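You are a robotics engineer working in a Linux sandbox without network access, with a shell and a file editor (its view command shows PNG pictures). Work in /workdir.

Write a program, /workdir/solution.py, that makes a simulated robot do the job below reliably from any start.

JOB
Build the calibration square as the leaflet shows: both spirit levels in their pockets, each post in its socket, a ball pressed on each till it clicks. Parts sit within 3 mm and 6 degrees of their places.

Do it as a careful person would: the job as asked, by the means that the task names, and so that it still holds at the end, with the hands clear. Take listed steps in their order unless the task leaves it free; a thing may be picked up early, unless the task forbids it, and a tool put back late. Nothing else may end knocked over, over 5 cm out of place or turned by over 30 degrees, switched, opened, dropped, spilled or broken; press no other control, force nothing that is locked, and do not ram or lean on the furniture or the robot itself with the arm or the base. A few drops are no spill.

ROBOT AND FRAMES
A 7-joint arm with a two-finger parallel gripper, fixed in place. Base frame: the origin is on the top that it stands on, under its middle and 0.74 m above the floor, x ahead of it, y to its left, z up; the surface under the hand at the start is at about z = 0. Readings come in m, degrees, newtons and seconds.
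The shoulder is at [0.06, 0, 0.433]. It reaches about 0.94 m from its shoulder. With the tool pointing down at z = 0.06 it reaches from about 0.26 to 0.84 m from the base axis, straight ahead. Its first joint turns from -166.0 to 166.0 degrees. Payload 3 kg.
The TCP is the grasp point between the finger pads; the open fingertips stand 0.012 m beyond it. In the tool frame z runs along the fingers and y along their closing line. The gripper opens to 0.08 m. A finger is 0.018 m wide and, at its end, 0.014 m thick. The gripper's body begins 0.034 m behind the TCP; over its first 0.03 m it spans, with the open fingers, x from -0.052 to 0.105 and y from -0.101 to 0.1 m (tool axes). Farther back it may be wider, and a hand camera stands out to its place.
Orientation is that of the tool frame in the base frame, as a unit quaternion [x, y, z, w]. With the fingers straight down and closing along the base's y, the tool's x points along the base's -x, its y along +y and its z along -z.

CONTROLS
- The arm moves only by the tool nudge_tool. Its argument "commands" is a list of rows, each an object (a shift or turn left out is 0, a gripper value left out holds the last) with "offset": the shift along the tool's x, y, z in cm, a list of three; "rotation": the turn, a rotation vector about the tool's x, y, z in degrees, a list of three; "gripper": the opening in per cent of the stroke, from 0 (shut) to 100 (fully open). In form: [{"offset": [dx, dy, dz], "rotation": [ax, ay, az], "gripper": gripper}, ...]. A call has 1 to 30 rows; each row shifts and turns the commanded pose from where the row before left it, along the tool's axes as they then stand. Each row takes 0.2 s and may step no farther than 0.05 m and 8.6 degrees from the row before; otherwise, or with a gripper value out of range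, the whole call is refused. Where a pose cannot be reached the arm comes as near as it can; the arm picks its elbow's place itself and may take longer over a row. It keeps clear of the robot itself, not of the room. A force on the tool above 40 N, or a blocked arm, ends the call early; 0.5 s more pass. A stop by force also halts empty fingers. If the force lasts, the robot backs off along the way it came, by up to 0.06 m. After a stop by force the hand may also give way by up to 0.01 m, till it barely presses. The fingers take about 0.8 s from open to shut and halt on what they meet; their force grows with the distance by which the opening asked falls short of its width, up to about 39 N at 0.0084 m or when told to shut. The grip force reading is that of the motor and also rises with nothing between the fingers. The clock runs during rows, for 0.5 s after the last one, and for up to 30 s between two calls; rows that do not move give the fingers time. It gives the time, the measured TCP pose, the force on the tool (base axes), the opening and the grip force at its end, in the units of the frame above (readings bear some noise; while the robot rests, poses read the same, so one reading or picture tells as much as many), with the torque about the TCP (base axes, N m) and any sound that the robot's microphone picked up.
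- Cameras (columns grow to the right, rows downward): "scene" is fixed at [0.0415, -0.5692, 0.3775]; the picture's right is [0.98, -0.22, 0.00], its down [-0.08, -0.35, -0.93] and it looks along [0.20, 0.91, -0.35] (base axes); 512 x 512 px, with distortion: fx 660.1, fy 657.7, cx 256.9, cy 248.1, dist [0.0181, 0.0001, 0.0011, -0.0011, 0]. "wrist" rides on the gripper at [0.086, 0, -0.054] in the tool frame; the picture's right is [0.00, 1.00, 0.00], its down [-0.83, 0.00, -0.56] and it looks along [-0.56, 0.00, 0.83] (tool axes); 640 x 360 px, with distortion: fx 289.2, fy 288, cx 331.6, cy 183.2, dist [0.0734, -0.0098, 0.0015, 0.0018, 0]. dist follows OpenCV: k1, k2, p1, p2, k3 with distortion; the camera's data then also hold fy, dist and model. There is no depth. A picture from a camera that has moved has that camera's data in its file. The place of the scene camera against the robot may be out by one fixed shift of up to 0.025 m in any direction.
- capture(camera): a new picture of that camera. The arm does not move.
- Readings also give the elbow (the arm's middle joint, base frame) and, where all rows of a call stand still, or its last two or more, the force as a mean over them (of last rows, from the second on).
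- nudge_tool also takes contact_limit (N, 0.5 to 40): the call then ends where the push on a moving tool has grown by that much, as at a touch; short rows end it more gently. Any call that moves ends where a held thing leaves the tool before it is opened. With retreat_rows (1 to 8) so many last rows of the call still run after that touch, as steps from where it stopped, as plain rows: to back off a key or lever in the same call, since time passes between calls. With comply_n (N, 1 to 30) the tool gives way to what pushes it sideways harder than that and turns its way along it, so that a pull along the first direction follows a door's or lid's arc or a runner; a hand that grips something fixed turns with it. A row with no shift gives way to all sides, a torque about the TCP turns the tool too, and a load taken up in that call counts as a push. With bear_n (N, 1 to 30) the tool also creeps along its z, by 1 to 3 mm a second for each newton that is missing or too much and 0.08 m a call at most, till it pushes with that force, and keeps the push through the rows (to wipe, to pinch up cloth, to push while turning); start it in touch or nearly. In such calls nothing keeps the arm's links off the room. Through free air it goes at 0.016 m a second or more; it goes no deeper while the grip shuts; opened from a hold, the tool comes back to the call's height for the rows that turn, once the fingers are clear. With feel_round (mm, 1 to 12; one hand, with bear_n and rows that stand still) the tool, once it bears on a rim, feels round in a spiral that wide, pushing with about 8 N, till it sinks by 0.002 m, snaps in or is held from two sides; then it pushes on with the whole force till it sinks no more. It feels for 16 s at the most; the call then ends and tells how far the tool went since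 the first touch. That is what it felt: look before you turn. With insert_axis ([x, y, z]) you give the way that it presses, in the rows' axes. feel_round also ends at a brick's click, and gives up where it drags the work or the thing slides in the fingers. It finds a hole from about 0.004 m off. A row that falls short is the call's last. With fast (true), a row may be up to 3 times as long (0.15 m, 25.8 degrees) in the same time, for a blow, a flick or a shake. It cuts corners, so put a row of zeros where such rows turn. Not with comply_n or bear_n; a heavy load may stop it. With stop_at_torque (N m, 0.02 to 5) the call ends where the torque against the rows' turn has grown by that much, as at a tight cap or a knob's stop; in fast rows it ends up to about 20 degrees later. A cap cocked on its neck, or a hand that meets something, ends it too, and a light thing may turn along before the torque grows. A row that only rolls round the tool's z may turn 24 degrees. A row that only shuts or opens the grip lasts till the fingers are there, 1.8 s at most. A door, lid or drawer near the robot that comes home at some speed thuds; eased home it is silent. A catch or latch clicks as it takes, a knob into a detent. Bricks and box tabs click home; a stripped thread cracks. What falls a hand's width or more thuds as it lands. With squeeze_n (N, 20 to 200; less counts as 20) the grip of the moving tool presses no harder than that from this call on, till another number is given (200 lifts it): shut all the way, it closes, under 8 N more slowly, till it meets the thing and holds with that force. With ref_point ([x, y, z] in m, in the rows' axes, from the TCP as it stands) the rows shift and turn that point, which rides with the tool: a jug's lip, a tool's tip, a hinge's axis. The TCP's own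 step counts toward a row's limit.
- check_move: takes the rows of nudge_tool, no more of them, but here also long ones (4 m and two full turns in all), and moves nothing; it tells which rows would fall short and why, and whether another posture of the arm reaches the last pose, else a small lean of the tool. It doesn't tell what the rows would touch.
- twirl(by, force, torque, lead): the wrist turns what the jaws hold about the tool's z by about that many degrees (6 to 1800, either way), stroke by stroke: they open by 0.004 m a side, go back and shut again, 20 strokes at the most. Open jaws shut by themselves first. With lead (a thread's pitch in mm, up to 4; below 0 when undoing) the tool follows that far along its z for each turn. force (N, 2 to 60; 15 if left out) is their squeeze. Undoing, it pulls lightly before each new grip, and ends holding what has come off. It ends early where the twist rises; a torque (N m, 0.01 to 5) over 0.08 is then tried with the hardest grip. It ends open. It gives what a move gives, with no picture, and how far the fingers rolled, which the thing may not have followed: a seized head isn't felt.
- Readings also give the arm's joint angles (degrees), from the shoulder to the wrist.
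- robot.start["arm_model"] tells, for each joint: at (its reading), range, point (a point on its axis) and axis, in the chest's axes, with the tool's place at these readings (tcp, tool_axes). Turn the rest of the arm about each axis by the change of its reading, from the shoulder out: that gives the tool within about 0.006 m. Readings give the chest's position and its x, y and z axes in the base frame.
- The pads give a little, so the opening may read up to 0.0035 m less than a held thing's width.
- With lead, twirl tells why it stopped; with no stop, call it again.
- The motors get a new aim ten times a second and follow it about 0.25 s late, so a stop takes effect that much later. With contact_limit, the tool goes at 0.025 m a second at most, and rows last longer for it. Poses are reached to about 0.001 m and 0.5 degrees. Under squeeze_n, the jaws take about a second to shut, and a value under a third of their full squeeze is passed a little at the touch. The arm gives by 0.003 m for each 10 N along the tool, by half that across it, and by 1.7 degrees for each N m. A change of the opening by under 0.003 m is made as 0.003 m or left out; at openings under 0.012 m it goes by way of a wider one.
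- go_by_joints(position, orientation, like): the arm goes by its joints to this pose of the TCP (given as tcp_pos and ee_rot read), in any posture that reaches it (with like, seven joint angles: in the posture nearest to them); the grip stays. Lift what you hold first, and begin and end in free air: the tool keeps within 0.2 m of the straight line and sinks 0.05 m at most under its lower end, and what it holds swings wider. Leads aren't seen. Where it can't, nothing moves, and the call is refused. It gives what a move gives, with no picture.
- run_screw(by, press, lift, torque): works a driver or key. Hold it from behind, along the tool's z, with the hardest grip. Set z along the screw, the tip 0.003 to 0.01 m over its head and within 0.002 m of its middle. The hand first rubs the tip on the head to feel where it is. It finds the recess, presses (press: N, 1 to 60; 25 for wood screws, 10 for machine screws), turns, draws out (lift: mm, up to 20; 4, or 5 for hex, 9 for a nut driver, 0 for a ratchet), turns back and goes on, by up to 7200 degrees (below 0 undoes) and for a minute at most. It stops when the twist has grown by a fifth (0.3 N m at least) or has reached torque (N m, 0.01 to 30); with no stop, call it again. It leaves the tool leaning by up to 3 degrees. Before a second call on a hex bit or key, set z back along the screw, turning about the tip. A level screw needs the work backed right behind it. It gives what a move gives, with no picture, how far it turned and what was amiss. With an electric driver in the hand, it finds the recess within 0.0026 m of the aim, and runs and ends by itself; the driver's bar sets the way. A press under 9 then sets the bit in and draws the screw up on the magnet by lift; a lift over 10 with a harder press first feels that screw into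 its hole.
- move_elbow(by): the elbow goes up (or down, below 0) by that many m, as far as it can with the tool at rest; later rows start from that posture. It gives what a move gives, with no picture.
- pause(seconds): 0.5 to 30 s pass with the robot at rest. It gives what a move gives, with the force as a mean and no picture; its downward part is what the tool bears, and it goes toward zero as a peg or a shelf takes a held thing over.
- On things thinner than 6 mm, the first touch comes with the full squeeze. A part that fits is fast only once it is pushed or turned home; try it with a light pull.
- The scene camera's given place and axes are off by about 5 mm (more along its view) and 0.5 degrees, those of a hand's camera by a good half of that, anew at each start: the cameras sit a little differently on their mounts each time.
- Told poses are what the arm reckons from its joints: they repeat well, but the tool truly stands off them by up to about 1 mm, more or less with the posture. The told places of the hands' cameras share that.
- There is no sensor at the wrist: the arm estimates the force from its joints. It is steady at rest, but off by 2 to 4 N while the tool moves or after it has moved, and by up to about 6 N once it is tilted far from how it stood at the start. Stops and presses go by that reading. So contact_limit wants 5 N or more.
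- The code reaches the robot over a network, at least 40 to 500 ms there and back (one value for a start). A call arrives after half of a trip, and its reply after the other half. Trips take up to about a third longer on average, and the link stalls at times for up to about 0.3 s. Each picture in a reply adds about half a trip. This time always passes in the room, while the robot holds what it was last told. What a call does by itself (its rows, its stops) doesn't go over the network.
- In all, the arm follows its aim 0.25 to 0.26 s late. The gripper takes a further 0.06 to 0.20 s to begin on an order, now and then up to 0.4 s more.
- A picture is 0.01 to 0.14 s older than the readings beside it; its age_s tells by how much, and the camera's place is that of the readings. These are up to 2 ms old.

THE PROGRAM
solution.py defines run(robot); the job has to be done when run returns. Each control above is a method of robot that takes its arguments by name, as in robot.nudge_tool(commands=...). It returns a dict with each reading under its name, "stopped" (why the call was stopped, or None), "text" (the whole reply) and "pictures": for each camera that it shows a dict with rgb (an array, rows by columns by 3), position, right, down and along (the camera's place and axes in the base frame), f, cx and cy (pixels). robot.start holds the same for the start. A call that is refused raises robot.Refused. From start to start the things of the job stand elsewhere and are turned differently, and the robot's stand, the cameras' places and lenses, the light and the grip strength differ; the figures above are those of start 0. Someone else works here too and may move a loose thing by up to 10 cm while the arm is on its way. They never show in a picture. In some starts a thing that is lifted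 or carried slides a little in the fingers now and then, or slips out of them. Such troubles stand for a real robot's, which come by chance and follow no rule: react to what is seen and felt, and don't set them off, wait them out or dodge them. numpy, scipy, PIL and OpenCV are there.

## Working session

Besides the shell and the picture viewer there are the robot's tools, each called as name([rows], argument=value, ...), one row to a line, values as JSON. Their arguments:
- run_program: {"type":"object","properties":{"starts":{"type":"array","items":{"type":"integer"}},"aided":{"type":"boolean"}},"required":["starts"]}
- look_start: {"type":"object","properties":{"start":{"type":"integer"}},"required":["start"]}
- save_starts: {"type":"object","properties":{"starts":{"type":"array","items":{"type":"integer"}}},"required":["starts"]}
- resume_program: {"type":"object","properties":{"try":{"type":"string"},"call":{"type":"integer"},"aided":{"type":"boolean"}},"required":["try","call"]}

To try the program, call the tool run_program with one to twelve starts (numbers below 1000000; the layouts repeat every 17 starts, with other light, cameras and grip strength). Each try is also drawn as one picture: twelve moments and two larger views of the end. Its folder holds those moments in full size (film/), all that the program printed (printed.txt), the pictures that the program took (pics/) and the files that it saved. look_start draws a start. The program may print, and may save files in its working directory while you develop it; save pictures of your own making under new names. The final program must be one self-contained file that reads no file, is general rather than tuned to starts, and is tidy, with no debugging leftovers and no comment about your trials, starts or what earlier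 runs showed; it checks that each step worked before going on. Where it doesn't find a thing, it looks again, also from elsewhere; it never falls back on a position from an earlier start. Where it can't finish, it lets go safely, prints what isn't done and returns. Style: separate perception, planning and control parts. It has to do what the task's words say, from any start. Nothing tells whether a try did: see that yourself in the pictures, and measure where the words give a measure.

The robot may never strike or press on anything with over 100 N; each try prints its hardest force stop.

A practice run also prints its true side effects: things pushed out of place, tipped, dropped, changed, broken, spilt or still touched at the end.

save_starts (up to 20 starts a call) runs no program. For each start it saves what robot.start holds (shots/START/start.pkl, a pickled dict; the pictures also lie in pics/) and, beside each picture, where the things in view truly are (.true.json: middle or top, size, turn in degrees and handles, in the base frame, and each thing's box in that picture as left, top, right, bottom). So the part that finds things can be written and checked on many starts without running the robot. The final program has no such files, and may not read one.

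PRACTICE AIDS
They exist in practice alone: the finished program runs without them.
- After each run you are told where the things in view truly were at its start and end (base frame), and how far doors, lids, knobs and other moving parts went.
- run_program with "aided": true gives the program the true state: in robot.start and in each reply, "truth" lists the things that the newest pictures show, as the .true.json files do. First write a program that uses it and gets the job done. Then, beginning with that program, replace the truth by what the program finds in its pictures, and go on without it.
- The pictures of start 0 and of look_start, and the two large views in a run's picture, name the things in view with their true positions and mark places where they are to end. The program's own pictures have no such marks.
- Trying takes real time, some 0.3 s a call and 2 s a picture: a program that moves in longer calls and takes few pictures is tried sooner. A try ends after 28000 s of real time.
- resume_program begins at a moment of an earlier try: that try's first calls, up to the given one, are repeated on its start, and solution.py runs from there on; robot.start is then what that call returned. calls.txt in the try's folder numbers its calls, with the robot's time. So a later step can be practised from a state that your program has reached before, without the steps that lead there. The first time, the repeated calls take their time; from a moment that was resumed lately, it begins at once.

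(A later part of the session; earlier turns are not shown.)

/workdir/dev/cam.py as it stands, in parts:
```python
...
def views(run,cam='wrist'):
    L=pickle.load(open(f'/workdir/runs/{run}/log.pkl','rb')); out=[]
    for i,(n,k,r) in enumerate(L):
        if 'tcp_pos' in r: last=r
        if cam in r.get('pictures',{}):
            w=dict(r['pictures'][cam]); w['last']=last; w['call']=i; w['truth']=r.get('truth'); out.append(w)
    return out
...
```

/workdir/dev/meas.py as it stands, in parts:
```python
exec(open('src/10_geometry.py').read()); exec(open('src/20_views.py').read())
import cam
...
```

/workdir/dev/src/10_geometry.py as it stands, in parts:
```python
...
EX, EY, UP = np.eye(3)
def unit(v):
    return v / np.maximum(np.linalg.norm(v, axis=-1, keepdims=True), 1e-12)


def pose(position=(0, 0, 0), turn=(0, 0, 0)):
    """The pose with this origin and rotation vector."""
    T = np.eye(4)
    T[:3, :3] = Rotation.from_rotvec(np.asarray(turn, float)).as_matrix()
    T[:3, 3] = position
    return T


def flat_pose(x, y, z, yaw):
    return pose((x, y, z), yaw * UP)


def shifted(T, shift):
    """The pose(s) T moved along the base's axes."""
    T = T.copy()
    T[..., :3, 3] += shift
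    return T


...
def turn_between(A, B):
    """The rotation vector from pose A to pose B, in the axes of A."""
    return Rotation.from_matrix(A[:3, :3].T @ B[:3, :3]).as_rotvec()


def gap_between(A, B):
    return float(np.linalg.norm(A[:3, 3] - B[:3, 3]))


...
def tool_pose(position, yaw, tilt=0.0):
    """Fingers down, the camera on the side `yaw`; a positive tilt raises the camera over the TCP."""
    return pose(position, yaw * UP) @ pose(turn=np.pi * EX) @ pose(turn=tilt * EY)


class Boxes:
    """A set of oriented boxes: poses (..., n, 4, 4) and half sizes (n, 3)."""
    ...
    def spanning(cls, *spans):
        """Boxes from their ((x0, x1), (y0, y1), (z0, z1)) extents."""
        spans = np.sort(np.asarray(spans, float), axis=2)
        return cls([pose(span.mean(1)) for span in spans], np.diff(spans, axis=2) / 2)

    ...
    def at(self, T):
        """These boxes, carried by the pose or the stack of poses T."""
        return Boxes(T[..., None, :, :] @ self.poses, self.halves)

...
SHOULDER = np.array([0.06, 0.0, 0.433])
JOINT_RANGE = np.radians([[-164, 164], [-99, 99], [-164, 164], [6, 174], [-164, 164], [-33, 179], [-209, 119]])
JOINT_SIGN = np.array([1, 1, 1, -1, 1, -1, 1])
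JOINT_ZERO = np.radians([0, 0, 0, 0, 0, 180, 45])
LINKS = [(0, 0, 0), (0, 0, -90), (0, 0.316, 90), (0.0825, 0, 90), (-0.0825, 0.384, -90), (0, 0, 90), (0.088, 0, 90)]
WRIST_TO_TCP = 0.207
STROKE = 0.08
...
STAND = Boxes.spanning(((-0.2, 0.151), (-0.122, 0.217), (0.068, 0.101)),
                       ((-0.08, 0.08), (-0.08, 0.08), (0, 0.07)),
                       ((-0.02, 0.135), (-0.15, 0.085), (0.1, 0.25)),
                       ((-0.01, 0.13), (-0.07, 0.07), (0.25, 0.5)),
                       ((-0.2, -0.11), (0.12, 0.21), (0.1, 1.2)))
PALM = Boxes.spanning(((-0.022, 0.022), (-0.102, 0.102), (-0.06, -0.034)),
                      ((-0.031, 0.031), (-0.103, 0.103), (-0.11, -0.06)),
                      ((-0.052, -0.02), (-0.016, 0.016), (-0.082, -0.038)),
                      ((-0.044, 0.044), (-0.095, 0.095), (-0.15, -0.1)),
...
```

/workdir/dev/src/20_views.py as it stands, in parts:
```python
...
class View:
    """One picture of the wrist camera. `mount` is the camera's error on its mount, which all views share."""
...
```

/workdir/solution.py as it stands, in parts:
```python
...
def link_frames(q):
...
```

View /workdir/dev/a.png

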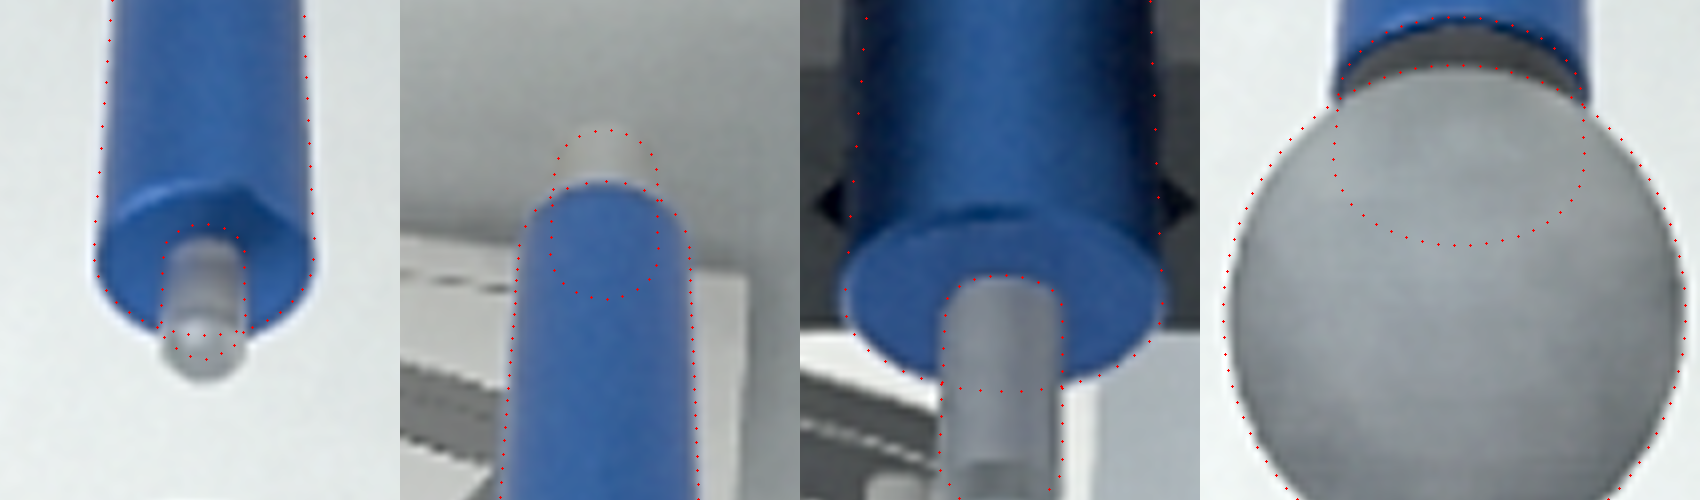

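```bash
cd /workdir
cd dev; python3 - <<'E'
s=open('src/10_geometry.py').read()
s=s.replace("""PALM = Boxes.spanning(((-0.022, 0.022), (-0.102, 0.102), (-0.06, -0.034)),
                      ((-0.031, 0.031), (-0.103, 0.103), (-0.11, -0.06)),
""","""FOREARM = {3: Boxes.spanning(((-0.138, 0.055), (-0.055, 0.124), (-0.055, 0.111))),
           4: Boxes.spanning(((-0.055, 0.055), (-0.055, 0.13), (-0.265, 0.052))),
           5: Boxes.spanning(((-0.048, 0.132), (-0.051, 0.082), (-0.044, 0.056)))}
PALM = Boxes.spanning(((-0.0205, 0.0205), (-0.102, 0.102), (-0.046, -0.034)),
                      ((-0.025, 0.025), (-0.103, 0.103), (-0.066, -0.046)),
                      ((-0.031, 0.031), (-0.103, 0.103), (-0.11, -0.066)),
""")
s+='''def link_frames(joints):
    """The poses of the seven links and of the tool, (..., 8, 4, 4), at these joint readings."""
    theta = np.asarray(joints) * JOINT_SIGN + JOINT_ZERO
    T, frames = pose(SHOULDER), []
    for k, (a, d, alpha) in enumerate(LINKS):
        spin = np.tile(np.eye(4), theta.shape[:-1] + (1, 1))
        spin[..., 0, 0] = spin[..., 1, 1] = np.cos(theta[..., k])
        spin[..., 1, 0] = np.sin(theta[..., k])
        spin[..., 0, 1] = -spin[..., 1, 0]
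        spin[..., 2, 3] = d
        T = T @ (pose((a, 0, 0), np.radians(alpha) * EX) @ spin)
        frames.append(T)
    return np.stack(frames + [T @ pose((0, 0, WRIST_TO_TCP), np.radians(135) * UP)], axis=-3)


# ----- The things on the table -----

def circle(radius, z, centre=(0, 0)):
    angles = np.arange(32) * np.pi / 16
    return np.column_stack([centre[0] + radius * np.cos(angles), centre[1] + radius * np.sin(angles), np.full(32, z)])


def rod(radius, low, high):
    return np.vstack([circle(radius, low), circle(radius, high)])


def directions(count):
    """Unit vectors spread evenly over all directions."""
    k = np.arange(count) + 0.5
    z, angle = 1 - 2 * k / count, k * np.pi * (3 - 5 ** 0.5)
    return np.column_stack([np.sqrt(1 - z * z) * np.cos(angle), np.sqrt(1 - z * z) * np.sin(angle), z])


def rounded_box(half, radius):
    return (np.array(list(product((-1, 1), repeat=3)))[:, None] * (np.array(half) - radius) + radius * directions(60)).reshape(-1, 3)


# The frame's origin is on the table under the corner socket; x runs along the long arm.
BAR_TOP, RIM_TOP, SOCKET_TOP = 0.018, 0.025, 0.032
SOCKETS = {"red": (0, 0), "yellow": (0.095, 0), "blue": (0, 0.135), "green": (0.22, 0)}
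POCKETS = (flat_pose(0.158, 0, 0, 0), flat_pose(0, 0.068, 0, np.pi / 2))
FRAME_BARS = Boxes.spanning(((-0.018, 0.238), (-0.018, 0.018), (0, BAR_TOP)), ((-0.018, 0.018), (-0.018, 0.153), (0, BAR_TOP)))
FRAME_SOCKETS = Boxes([pose((x, y, 0.025)) for x, y in SOCKETS.values()], [(0.011, 0.011, 0.007)] * 4)

# A post's origin is on its lower shoulder, a level's and a ball's in the middle; z is up when they are seated.
POST_LENGTH = {"red": 0.03, "yellow": 0.07, "blue": 0.09, "green": 0.05}
POST_RADIUS, SPIGOT, PIN = 0.006, 0.013, 0.007
LEVEL_HALF = np.array([0.02, 0.0075, 0.0075])
BALL_RADIUS, BALL_HEIGHT, COLLAR_RADIUS = 0.0095, 0.0105, 0.0055

# The boards' origins are on the table under their middles; each has four holes or pins in a row.
BOARD_STATIONS = (-0.075, -0.025, 0.025, 0.075)
POST_BOARD_TOP, BALL_BOARD_TOP = 0.02, 0.012
POST_BOARD = Boxes.spanning(((-0.105, 0.105), (-0.025, 0.025), (0, POST_BOARD_TOP)))
BALL_BOARD = Boxes.spanning(((-0.105, 0.105), (-0.02, 0.02), (0, BALL_BOARD_TOP)))
BALL_BOARD_PINS = Boxes([pose((x, 0, 0.0145)) for x in BOARD_STATIONS], [(0.0022, 0.0022, 0.0025)] * 4)


'''
open('src/10_geometry.py','w').write(s)
E
cat > src/40_planning.py <<'E'
# =============================================================================================
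# Planning
# =============================================================================================

ROOMY = 0.03
JOINT_MARGIN = np.radians([4, 4, 4, 1.5, 4, 3, 8])
STRAIGHT_ELBOW = np.radians(27)


def elbow_up_posture(tools):
    """The joints that bring the tool near each pose with the arm in one upright plane."""
    wrist = tools[:, :3, 3] - WRIST_TO_TCP * tools[:, :3, 2] - SHOULDER
    heading = np.arctan2(wrist[:, 1], wrist[:, 0])
    lean = np.arctan2(tools[:, 0, 2] * np.cos(heading) + tools[:, 1, 2] * np.sin(heading), -tools[:, 2, 2])
    out = np.hypot(wrist[:, 0], wrist[:, 1]) - LINKS[6][0] * np.cos(lean)
    rise = wrist[:, 2] - LINKS[6][0] * np.sin(lean)
    crank, upper, fore = LINKS[3][0], LINKS[2][1], LINKS[4][1]
    a, b = np.hypot(upper, crank), np.hypot(fore, crank)
    span = np.clip(np.hypot(out, rise), 0.2, a + b - 0.004)
    joints = np.zeros((len(tools), 7))
    joints[:, 0] = heading
    joints[:, 1] = np.arctan2(out, rise) - np.arccos((a * a + span ** 2 - b * b) / (2 * a * span)) - np.arctan2(crank, upper)
    joints[:, 3] = np.pi - np.arccos((a * a + b * b - span ** 2) / (2 * a * b)) + STRAIGHT_ELBOW
    joints[:, 5] = np.pi - joints[:, 1] - joints[:, 3] - lean
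    rest = np.swapaxes(link_frames(joints)[:, -1, :3, :3], 1, 2) @ tools[:, :3, :3]
    roll, middle = np.arctan2(rest[:, 1, 0] - rest[:, 0, 1], rest[:, 0, 0] + rest[:, 1, 1]), JOINT_RANGE[6].mean()
    joints[:, 6] = (roll - middle + np.pi) % (2 * np.pi) - np.pi + middle
    return joints


def solve_joints(tools, near=None):
    """Joints for a stack of tool poses, and which of the poses they reach."""
    joints = elbow_up_posture(tools) if near is None else np.array(np.broadcast_to(near, (len(tools), 7)))
    low, high = JOINT_RANGE[:, 0] + JOINT_MARGIN, JOINT_RANGE[:, 1] - JOINT_MARGIN
    low[3] = STRAIGHT_ELBOW + np.radians(9)
    open_ = np.arange(len(tools))
    for _ in range(30):
        if not len(open_):
            break
        joints[open_] = np.clip(joints[open_], low, high)
        frames, goals = link_frames(joints[open_]), tools[open_]
        turn = Rotation.from_matrix(goals[:, :3, :3] @ np.swapaxes(frames[:, -1, :3, :3], 1, 2)).as_rotvec()
        error = np.hstack([goals[:, :3, 3] - frames[:, -1, :3, 3], 0.3 * turn])
        off = np.linalg.norm(error, axis=1) > 3e-4
        open_, frames, error = open_[off], frames[off], error[off]
        axes = frames[:, :7, :3, 2] * JOINT_SIGN[:, None]
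        effect = np.concatenate([np.cross(axes, frames[:, -1:, :3, 3] - frames[:, :7, :3, 3]), 0.3 * axes], axis=2)
        step = (effect @ np.linalg.solve(np.swapaxes(effect, 1, 2) @ effect + 5e-5 * np.eye(6), error[..., None]))[..., 0]
        joints[open_] += step * np.minimum(1, 0.3 / (np.abs(step).max(1, keepdims=True) + 1e-9))
    reached = np.ones(len(tools), bool)
    reached[open_] = False
    return joints, reached


def posture_cost(joints):
    """Grows as the arm stretches, twists out of its plane or nears a joint's end."""
    room = np.minimum(joints - JOINT_RANGE[:, 0], JOINT_RANGE[:, 1] - joints)
    cramped = np.maximum(0, 1 - room / np.radians([20, 15, 20, 8, 20, 15, 25])) ** 2
    stretched = np.maximum(0, 1 - (joints[..., 3] - STRAIGHT_ELBOW) / np.radians(35)) ** 2
    return 1.5 * cramped.sum(-1) + 3 * stretched + 0.6 * (joints[..., 2] ** 2 + joints[..., 4] ** 2)


def clearance(moving, fixed):
    """For each of a stack of box sets, a lower bound of its gap to the fixed boxes; ROOMY at most."""
    gaps = np.full(len(moving.poses), ROOMY)
    centres, radii = moving.poses[..., :3, 3], np.linalg.norm(moving.halves, axis=1)
    for T, half in zip(fixed.poses, fixed.halves):
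        outside = np.maximum(np.abs((centres - T[:3, 3]) @ T[:3, :3]) - half, 0)
        stack, box = np.nonzero((np.linalg.norm(outside, axis=-1) - radii < gaps[:, None]) & (gaps[:, None] > 0))
        if not len(stack):
            continue
        own = np.swapaxes(moving.poses[stack, box, :3, :3], 1, 2)
        other = np.broadcast_to(T[:3, :3].T, own.shape)
        apart = centres[stack, box] - T[:3, 3]
        axes = np.concatenate([own, other, unit(np.cross(own[:, :, None], other[:, None]).reshape(-1, 9, 3))], axis=1)
        gap = (np.abs(axes @ apart[..., None]) - np.abs(axes @ np.swapaxes(own, 1, 2)) @ moving.halves[box, :, None]
               - np.abs(axes @ T[:3, :3]) @ half[:, None])
        np.minimum.at(gaps, stack, gap.max((1, 2)))
    return gaps


def lowest(boxes):
    """The height of the lowest corner of a box set, or of each in a stack."""
    return (boxes.poses[..., 2, 3] - (np.abs(boxes.poses[..., 2, :3]) * boxes.halves).sum(-1)).min(-1)


def arm_clearance(joints, obstacles):
    frames = link_frames(joints)
    links = [boxes.at(frames[:, k]) for k, boxes in FOREARM.items()]
    arm = links[0] + links[1] + links[2]
    return np.minimum.reduce([clearance(arm, obstacles), lowest(arm), clearance(links[2], STAND) + 0.01])


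def body_clearance(joints, hand, obstacles):
    """The gap that arm and hand keep to the obstacles, the table and the robot's stand in each posture."""
    hand = hand.at(link_frames(joints)[:, -1])
    return np.minimum.reduce([clearance(hand, obstacles + STAND), lowest(hand), arm_clearance(joints, obstacles)])


def joint_line(start, end):
    """Closely spaced postures from one to another."""
    count = int(np.abs(end - start) @ [0.8, 0.8, 0.5, 0.6, 0.3, 0.3, 0.12] / 0.012) + 2
    return np.linspace(start, end, count)


def raised_posture(joints, height):
    """A posture with the tool at least this high, drawn toward mid reach where it has to be."""
    tool = link_frames(joints)[-1]
    rise = np.array([0, 0, max(0.0, height - tool[2, 3])])
    out = (tool[:3, 3] - SHOULDER) * (1, 1, 0)
    inward = 0.52 * unit(out) - out
    options, reached = solve_joints(np.array([shifted(tool, rise + share * inward) for share in (0, 0.15, 0.35, 0.6, 1)]), joints)
    return options[reached.argmax()] if reached.any() else joints


def plan_route(start, goal, hand, obstacles):
    """Postures to pass, each on a straight line in the joints from the last, or None. Low routes come first."""
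    ends = body_clearance(np.array([start, goal]), hand, obstacles)
    end_points = link_frames(np.array([start, goal]))[:, -1, :3, 3]

    def is_free(route):
        postures = np.vstack([joint_line(a, b) for a, b in zip([start] + route, route)])
        travel = np.linalg.norm(link_frames(postures)[:, -1, None, :3, 3] - end_points, axis=2)
        needed = np.minimum((ends - 0.002 + 0.12 * travel).min(1), 0.024)
        return (body_clearance(postures, hand, obstacles) >= needed).all()

    if is_free([goal]):
        return [goal]
    for height in (0.12, 0.16, 0.2, 0.25, 0.3, 0.36, 0.43, 0.5):
        leave, arrive = raised_posture(start, height), raised_posture(goal, height)
        middle = link_frames((leave + arrive) / 2)[-1]
        between = np.array([shifted(middle, (SHOULDER + radius * unit((middle[:3, 3] - SHOULDER) * (1, 1, 0)) - middle[:3, 3]) * (1, 1, 0))
                            for radius in (0.4, 0.55)])
        detours, reached = solve_joints(between, (leave + arrive) / 2)
        for route in [[arrive], [leave], [leave, arrive]] + [[leave, detour, arrive] for detour in detours[reached]]:
            if is_free(route + [goal]):
                return route + [goal]
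    return None


E
cat > src/50_control.py <<'E'
# =============================================================================================
# Control
# =============================================================================================

class Setback(Exception):
    """A step did not work out; the job looks at how things stand and tries again."""


class Arm:
    """The robot's controls in terms of tool poses in the base frame."""

    MAX_ROWS = 30

    def __init__(self, robot):
        self.robot = robot
        self.reply = robot.start
        self.aim = self.tool
        self.mount = np.zeros(6)
        self.heard = []

    @property
    def tool(self):
        return pose(self.reply["tcp_pos"], Rotation.from_quat(self.reply["ee_rot"]).as_rotvec())

    @property
    def joints(self):
        return np.radians(self.reply["joint angles"])

    @property
    def opening(self):
        return self.reply["grip_width"]

    @property
    def force(self):
        return np.array(self.reply.get("mean force", self.reply["ft_force"]))

    def _send(self, control, **arguments):
        """Makes one call; tells whether it ran to its end."""
        try:
            self.reply = getattr(self.robot, control)(**arguments)
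        except self.robot.Refused as refusal:
            raise Setback(f"the robot refused: {refusal}") from None
        self.heard += [line for line in self.reply["text"].splitlines() if line.startswith("heard")]
        return not self.reply["stopped"] and "out of reach" not in self.reply["text"]

    def look(self):
        return View(self.robot.capture(camera="wrist")["pictures"]["wrist"], self.mount, self.opening)

    def rest(self):
        self._send("pause", seconds=0.5)

    def follow(self, route, goal):
        """Goes by the joints through the postures of a route, in short legs, and ends at the pose `goal`."""
        stops = [self.joints]
        for posture in route:
            legs = int(np.ceil(np.max(np.abs(posture - stops[-1]) / np.radians([45, 35, 60, 45, 90, 60, 200]))))
            if np.abs(posture - stops[-1]).max() > np.radians(1):
                stops += list(np.linspace(stops[-1], posture, legs + 1)[1:])
        tools = [link_frames(posture)[-1] for posture in stops[1:-1]] + [goal]
        for posture, tool in zip(stops[1:] or stops, tools):
            arrived = self._send("go_by_joints", position=tool[:3, 3].tolist(), like=np.degrees(posture).tolist(),
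                                 orientation=Rotation.from_matrix(tool[:3, :3]).as_quat().tolist())
            self.aim = tool if arrived else self.tool
            if not arrived:
                raise Setback(f"the arm stopped on its way: {self.reply['stopped']}")

    def _rows(self, goal, step):
        turn, shift = turn_between(self.aim, goal), goal[:3, 3] - self.aim[:3, 3]
        count = int(max(1, np.ceil(np.linalg.norm(shift) / step), np.ceil(np.linalg.norm(turn) / np.radians(5))))
        axes = [(self.aim @ pose(turn=turn * k / count))[:3, :3] for k in range(count)]
        return [{"offset": (100 * shift / count @ R).tolist(), "rotation": np.degrees(turn / count).tolist()} for R in axes]

    def can_slide(self, goal):
        text = self.robot.check_move(commands=self._rows(goal, max(0.01, gap_between(self.aim, goal) / 25)))["text"]
        return "would fall short: row" not in text

    def slide(self, goal, step=0.015, opening=None, touch=None):
        """Moves the tool along a straight line, `step` per row; tells whether it got there untouched."""
        rows = self._rows(goal, step)
        if opening is not None:
            rows[0]["gripper"] = 100 * min(opening / STROKE, 1)
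        limit = {} if touch is None else {"contact_limit": touch}
        for first in range(0, len(rows), self.MAX_ROWS):
            if not self._send("nudge_tool", commands=rows[first:first + self.MAX_ROWS], **limit):
                self.aim = self.tool
                return False
        self.aim = goal
        return True

    def grip(self, opening):
        self._send("nudge_tool", commands=[{"gripper": 100 * min(opening / STROKE, 1)}])


E
cat > build.py <<'E'
#!/usr/bin/env python3
# build.py [extra files...]: concatenates src/*.py (+ extras) into ../solution.py
import glob,sys,os
os.chdir(os.path.dirname(os.path.abspath(__file__)))
s=''.join(open(f).read() for f in sorted(glob.glob('src/*.py')))
for f in sys.argv[1:]: s+='\n'+open(f).read()
open('../solution.py','w').write(s.rstrip('\n')+'\n')
print(len(s.splitlines()),'lines')
E
cat > logwrap.py <<'E'
import pickle, time, traceback
class Logged:
    def __init__(s,r): s._r=r; s.start=r.start; s.Refused=r.Refused; s.log=[('start',{},r.start)]
    def __getattr__(s,n):
        f=getattr(s._r,n)
        def call(**k):
            try: r=f(**k)
            except s.Refused as e:
                s.log.append((n,k,{'refused':str(e)})); raise
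            s.log.append((n,k,r)); return r
        return call
_run=run
def run(robot):
    global LOG
    L=LOG=Logged(robot); t=time.time()
    try: _run(L)
    finally:
        for n,k,r in L.log:
            for p in r.get('pictures',{}).values(): p['rgb']=cv2.imencode('.png',p['rgb'])[1]
        pickle.dump(L.log,open('log.pkl','wb')); print('real %.0f s cpu %.0f s'%(time.time()-t,time.process_time()))
E
python3 - <<'E'
s=open('cam.py').read()
s=s.replace("w=dict(r['pictures'][cam]);","w=dict(r['pictures'][cam]); w['rgb']=cv2.imdecode(w['rgb'],1) if w['rgb'].ndim<3 else w['rgb'];")
open('cam.py','w').write(s)
E
cat > x_survey.py <<'E'
def run(robot):
    arm=Arm(robot)
    things={}
    def note(r):
        for t in r.get('truth',[]): things[t['name']]=t
    arm.slide(shifted(arm.aim,(0,0,.40-arm.aim[2,3])),step=.04)
    def go(T):
        q,ok=solve_joints(T[None])
        if not ok[0]: print('unreach'); return
        arm.follow([q[0]],T); arm.look()
    p=arm.aim[:3,3].copy(); head=np.arctan2(p[1],p[0]-.06)
    for j7 in (85,0,-90,-180):
        go(tool_pose(p,head+np.pi-np.radians(j7),np.radians(5)))
    for n,k,r in LOG.log: note(r)
    c=np.array(things['calibration frame']['centre'])
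    for name in ('post board','calibration frame','ball board'):
        if name not in things: print('no',name); continue
        t=np.array(things[name]['centre'])*(1,1,0)
        out=t-SHOULDER*(1,1,0); r=np.linalg.norm(out); head=np.arctan2(out[1],out[0])
        rr=np.clip(r,.38,.62)
        for side in (-1,1):
            p=SHOULDER*(1,1,0)+unit(out)*rr+side*.07*np.cross(UP,unit(out))+(0,0,.34)
            go(tool_pose(p,head+np.pi-side*.5,np.radians(15 if r>.62 else 34 if r>.35 else 45)))
E
python3 build.py x_survey.py logwrap.py
```

```text
696 lines
```

run_program(starts=[1,5,8,9], aided=true)

```text
start 1: the program ran to its end; ended at 22 s after 17 calls; force stops 0; side effects: none; picture: runs/007_start1/film.png
truly, at the start (base frame, m): calibration frame middle [0.414, 0.106, 0.016], turned -104.0 degrees; spirit level middle [0.377, 0.28, 0.008], turned -3.0 degrees; spirit level middle [0.617, 0.376, 0.008], turned -102.0 degrees; red post middle [0.314, 0.332, 0.032], turned 2.0 degrees; yellow post middle [0.214, 0.329, 0.052], turned 2.0 degrees; green post middle [0.364, 0.334, 0.042], turned 2.0 degrees; blue post middle [0.264, 0.331, 0.062], turned 2.0 degrees; marker ball middle [0.766, 0.309, 0.022], turned -54.0 degrees; marker ball middle [0.799, 0.18, 0.01], turned 27.0 degrees; marker ball middle [0.542, 0.325, 0.01], turned 81.0 degrees; marker ball middle [0.618, 0.134, 0.01], turned -172.0 degrees; leaflet middle [0.413, 0.532, 0.133], turned 3.0 degrees; post board middle [0.289, 0.332, 0.01], turned 2.0 degrees
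truly, at the end (base frame, m): calibration frame middle [0.414, 0.106, 0.016], turned -104.0 degrees; spirit level middle [0.377, 0.28, 0.008], turned -3.0 degrees; spirit level middle [0.617, 0.376, 0.008], turned -102.0 degrees; red post middle [0.314, 0.332, 0.032], turned 2.0 degrees; yellow post middle [0.214, 0.329, 0.052], turned 2.0 degrees; green post middle [0.364, 0.334, 0.042], turned 2.0 degrees; blue post middle [0.264, 0.331, 0.062], turned 2.0 degrees; marker ball middle [0.766, 0.309, 0.022], turned -54.0 degrees; marker ball middle [0.799, 0.18, 0.01], turned 27.0 degrees; marker ball middle [0.542, 0.325, 0.01], turned 81.0 degrees; marker ball middle [0.618, 0.134, 0.01], turned -172.0 degrees; post board middle [0.289, 0.332, 0.01], turned 2.0 degrees; leaflet middle [0.413, 0.532, 0.133], turned 3.0 degrees
no ball board
real 16 s cpu 1 s

start 5: the program ran to its end; ended at 31 s after 19 calls; force stops 0; side effects: none; picture: runs/007_start5/film.png
truly, at the start (base frame, m): calibration frame middle [0.532, -0.18, 0.016], turned 98.0 degrees; spirit level middle [0.233, -0.23, 0.008], turned 38.0 degrees; spirit level middle [0.242, -0.117, 0.008], turned -135.0 degrees; red post middle [0.774, -0.187, 0.032], turned -155.0 degrees; yellow post middle [0.865, -0.145, 0.052], turned -155.0 degrees; green post middle [0.729, -0.208, 0.042], turned -155.0 degrees; blue post middle [0.82, -0.166, 0.062], turned -155.0 degrees; marker ball middle [0.103, -0.27, 0.01], turned 119.0 degrees; marker ball middle [0.183, -0.237, 0.01], turned -121.0 degrees; marker ball middle [0.363, -0.375, 0.009], turned -140.0 degrees; marker ball middle [0.133, -0.371, 0.01], turned -12.0 degrees; leaflet middle [0.52, -0.486, 0.133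], turned 179.0 degrees; ball board middle [0.283, -0.324, 0.009], turned -175.0 degrees
truly, at the end (base frame, m): calibration frame middle [0.532, -0.18, 0.016], turned 98.0 degrees; spirit level middle [0.233, -0.23, 0.008], turned 38.0 degrees; spirit level middle [0.242, -0.117, 0.008], turned -135.0 degrees; red post middle [0.774, -0.187, 0.032], turned -155.0 degrees; yellow post middle [0.865, -0.145, 0.052], turned -155.0 degrees; green post middle [0.729, -0.208, 0.042], turned -155.0 degrees; blue post middle [0.82, -0.166, 0.062], turned -155.0 degrees; marker ball middle [0.103, -0.27, 0.01], turned 119.0 degrees; marker ball middle [0.183, -0.237, 0.01], turned -121.0 degrees; marker ball middle [0.363, -0.375, 0.009], turned -140.0 degrees; marker ball middle [0.133, -0.371, 0.01], turned -12.0 degrees; ball board middle [0.283, -0.324, 0.009], turned -175.0 degrees; leaflet middle [0.52, -0.486, 0.133], turned 179.0 degrees
no post board
real 21 s cpu 1 s

start 8: the program ran to its end; ended at 28 s after 21 calls; force stops 0; side effects: none; picture: runs/007_start8/film.png
truly, at the start (base frame, m): calibration frame middle [0.473, -0.202, 0.016], turned 101.0 degrees; spirit level middle [0.774, -0.258, 0.008], turned -10.0 degrees; spirit level middle [0.825, -0.341, 0.008], turned 156.0 degrees; red post middle [0.246, -0.21, 0.032], turned -22.0 degrees; yellow post middle [0.153, -0.173, 0.052], turned -22.0 degrees; green post middle [0.292, -0.228, 0.042], turned -22.0 degrees; blue post middle [0.199, -0.191, 0.062], turned -22.0 degrees; marker ball middle [0.827, -0.275, 0.01], turned -106.0 degrees; marker ball middle [0.822, -0.162, 0.01], turned -101.0 degrees; marker ball middle [0.702, -0.051, 0.01], turned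 124.0 degrees; marker ball middle [0.707, -0.094, 0.022], turned -121.0 degrees; leaflet middle [0.453, 0.154, 0.133], turned -3.0 degrees; ball board middle [0.76, -0.1, 0.009], turned 0.0 degrees; post board middle [0.223, -0.2, 0.01], turned -22.0 degrees
truly, at the end (base frame, m): calibration frame middle [0.473, -0.202, 0.016], turned 101.0 degrees; spirit level middle [0.774, -0.258, 0.008], turned -10.0 degrees; spirit level middle [0.825, -0.341, 0.008], turned 156.0 degrees; red post middle [0.246, -0.21, 0.032], turned -22.0 degrees; yellow post middle [0.153, -0.173, 0.052], turned -22.0 degrees; green post middle [0.292, -0.228, 0.042], turned -22.0 degrees; blue post middle [0.199, -0.191, 0.062], turned -22.0 degrees; marker ball middle [0.827, -0.275, 0.01], turned -106.0 degrees; marker ball middle [0.822, -0.162, 0.01], turned -101.0 degrees; marker ball middle [0.702, -0.051, 0.01], turned 124.0 degrees; marker ball middle [0.707, -0.094, 0.022], turned -121.0 degrees; ball board middle [0.76, -0.1, 0.009], turned 0.0 degrees; leaflet middle [0.453, 0.154, 0.133], turned -3.0 degrees
real 20 s cpu 1 s

start 9: the program ran to its end; ended at 21 s after 14 calls; force stops 0; side effects: none; picture: runs/007_start9/film.png
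truly, at the start (base frame, m): calibration frame middle [0.479, 0.268, 0.016], turned 115.0 degrees; spirit level middle [0.432, -0.149, 0.008], turned 67.0 degrees; spirit level middle [0.371, 0.112, 0.008], turned 48.0 degrees; red post middle [0.642, 0.417, 0.032], turned -167.0 degrees; yellow post middle [0.739, 0.439, 0.052], turned -167.0 degrees; green post middle [0.593, 0.405, 0.042], turned -167.0 degrees; blue post middle [0.691, 0.428, 0.062], turned -167.0 degrees; marker ball middle [0.255, -0.084, 0.01], turned 5.0 degrees; marker ball middle [0.582, 0.063, 0.01], turned 117.0 degrees; marker ball middle [0.276, -0.035, 0.01], turned -66.0 degrees; marker ball middle [0.395, 0.025, 0.01], turned 147.0 degrees
truly, at the end (base frame, m): calibration frame middle [0.479, 0.268, 0.016], turned 115.0 degrees; spirit level middle [0.432, -0.149, 0.008], turned 67.0 degrees; spirit level middle [0.371, 0.112, 0.008], turned 48.0 degrees; red post middle [0.642, 0.417, 0.032], turned -167.0 degrees; yellow post middle [0.739, 0.439, 0.052], turned -167.0 degrees; green post middle [0.593, 0.405, 0.042], turned -167.0 degrees; blue post middle [0.691, 0.428, 0.062], turned -167.0 degrees; marker ball middle [0.255, -0.084, 0.01], turned 5.0 degrees; marker ball middle [0.582, 0.063, 0.01], turned 117.0 degrees; marker ball middle [0.276, -0.035, 0.01], turned -66.0 degrees; marker ball middle [0.395, 0.025, 0.01], turned 147.0 degrees; post board middle [0.666, 0.422, 0.01], turned -167.0 degrees
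no post board
no ball board
real 14 s cpu 1 s
```

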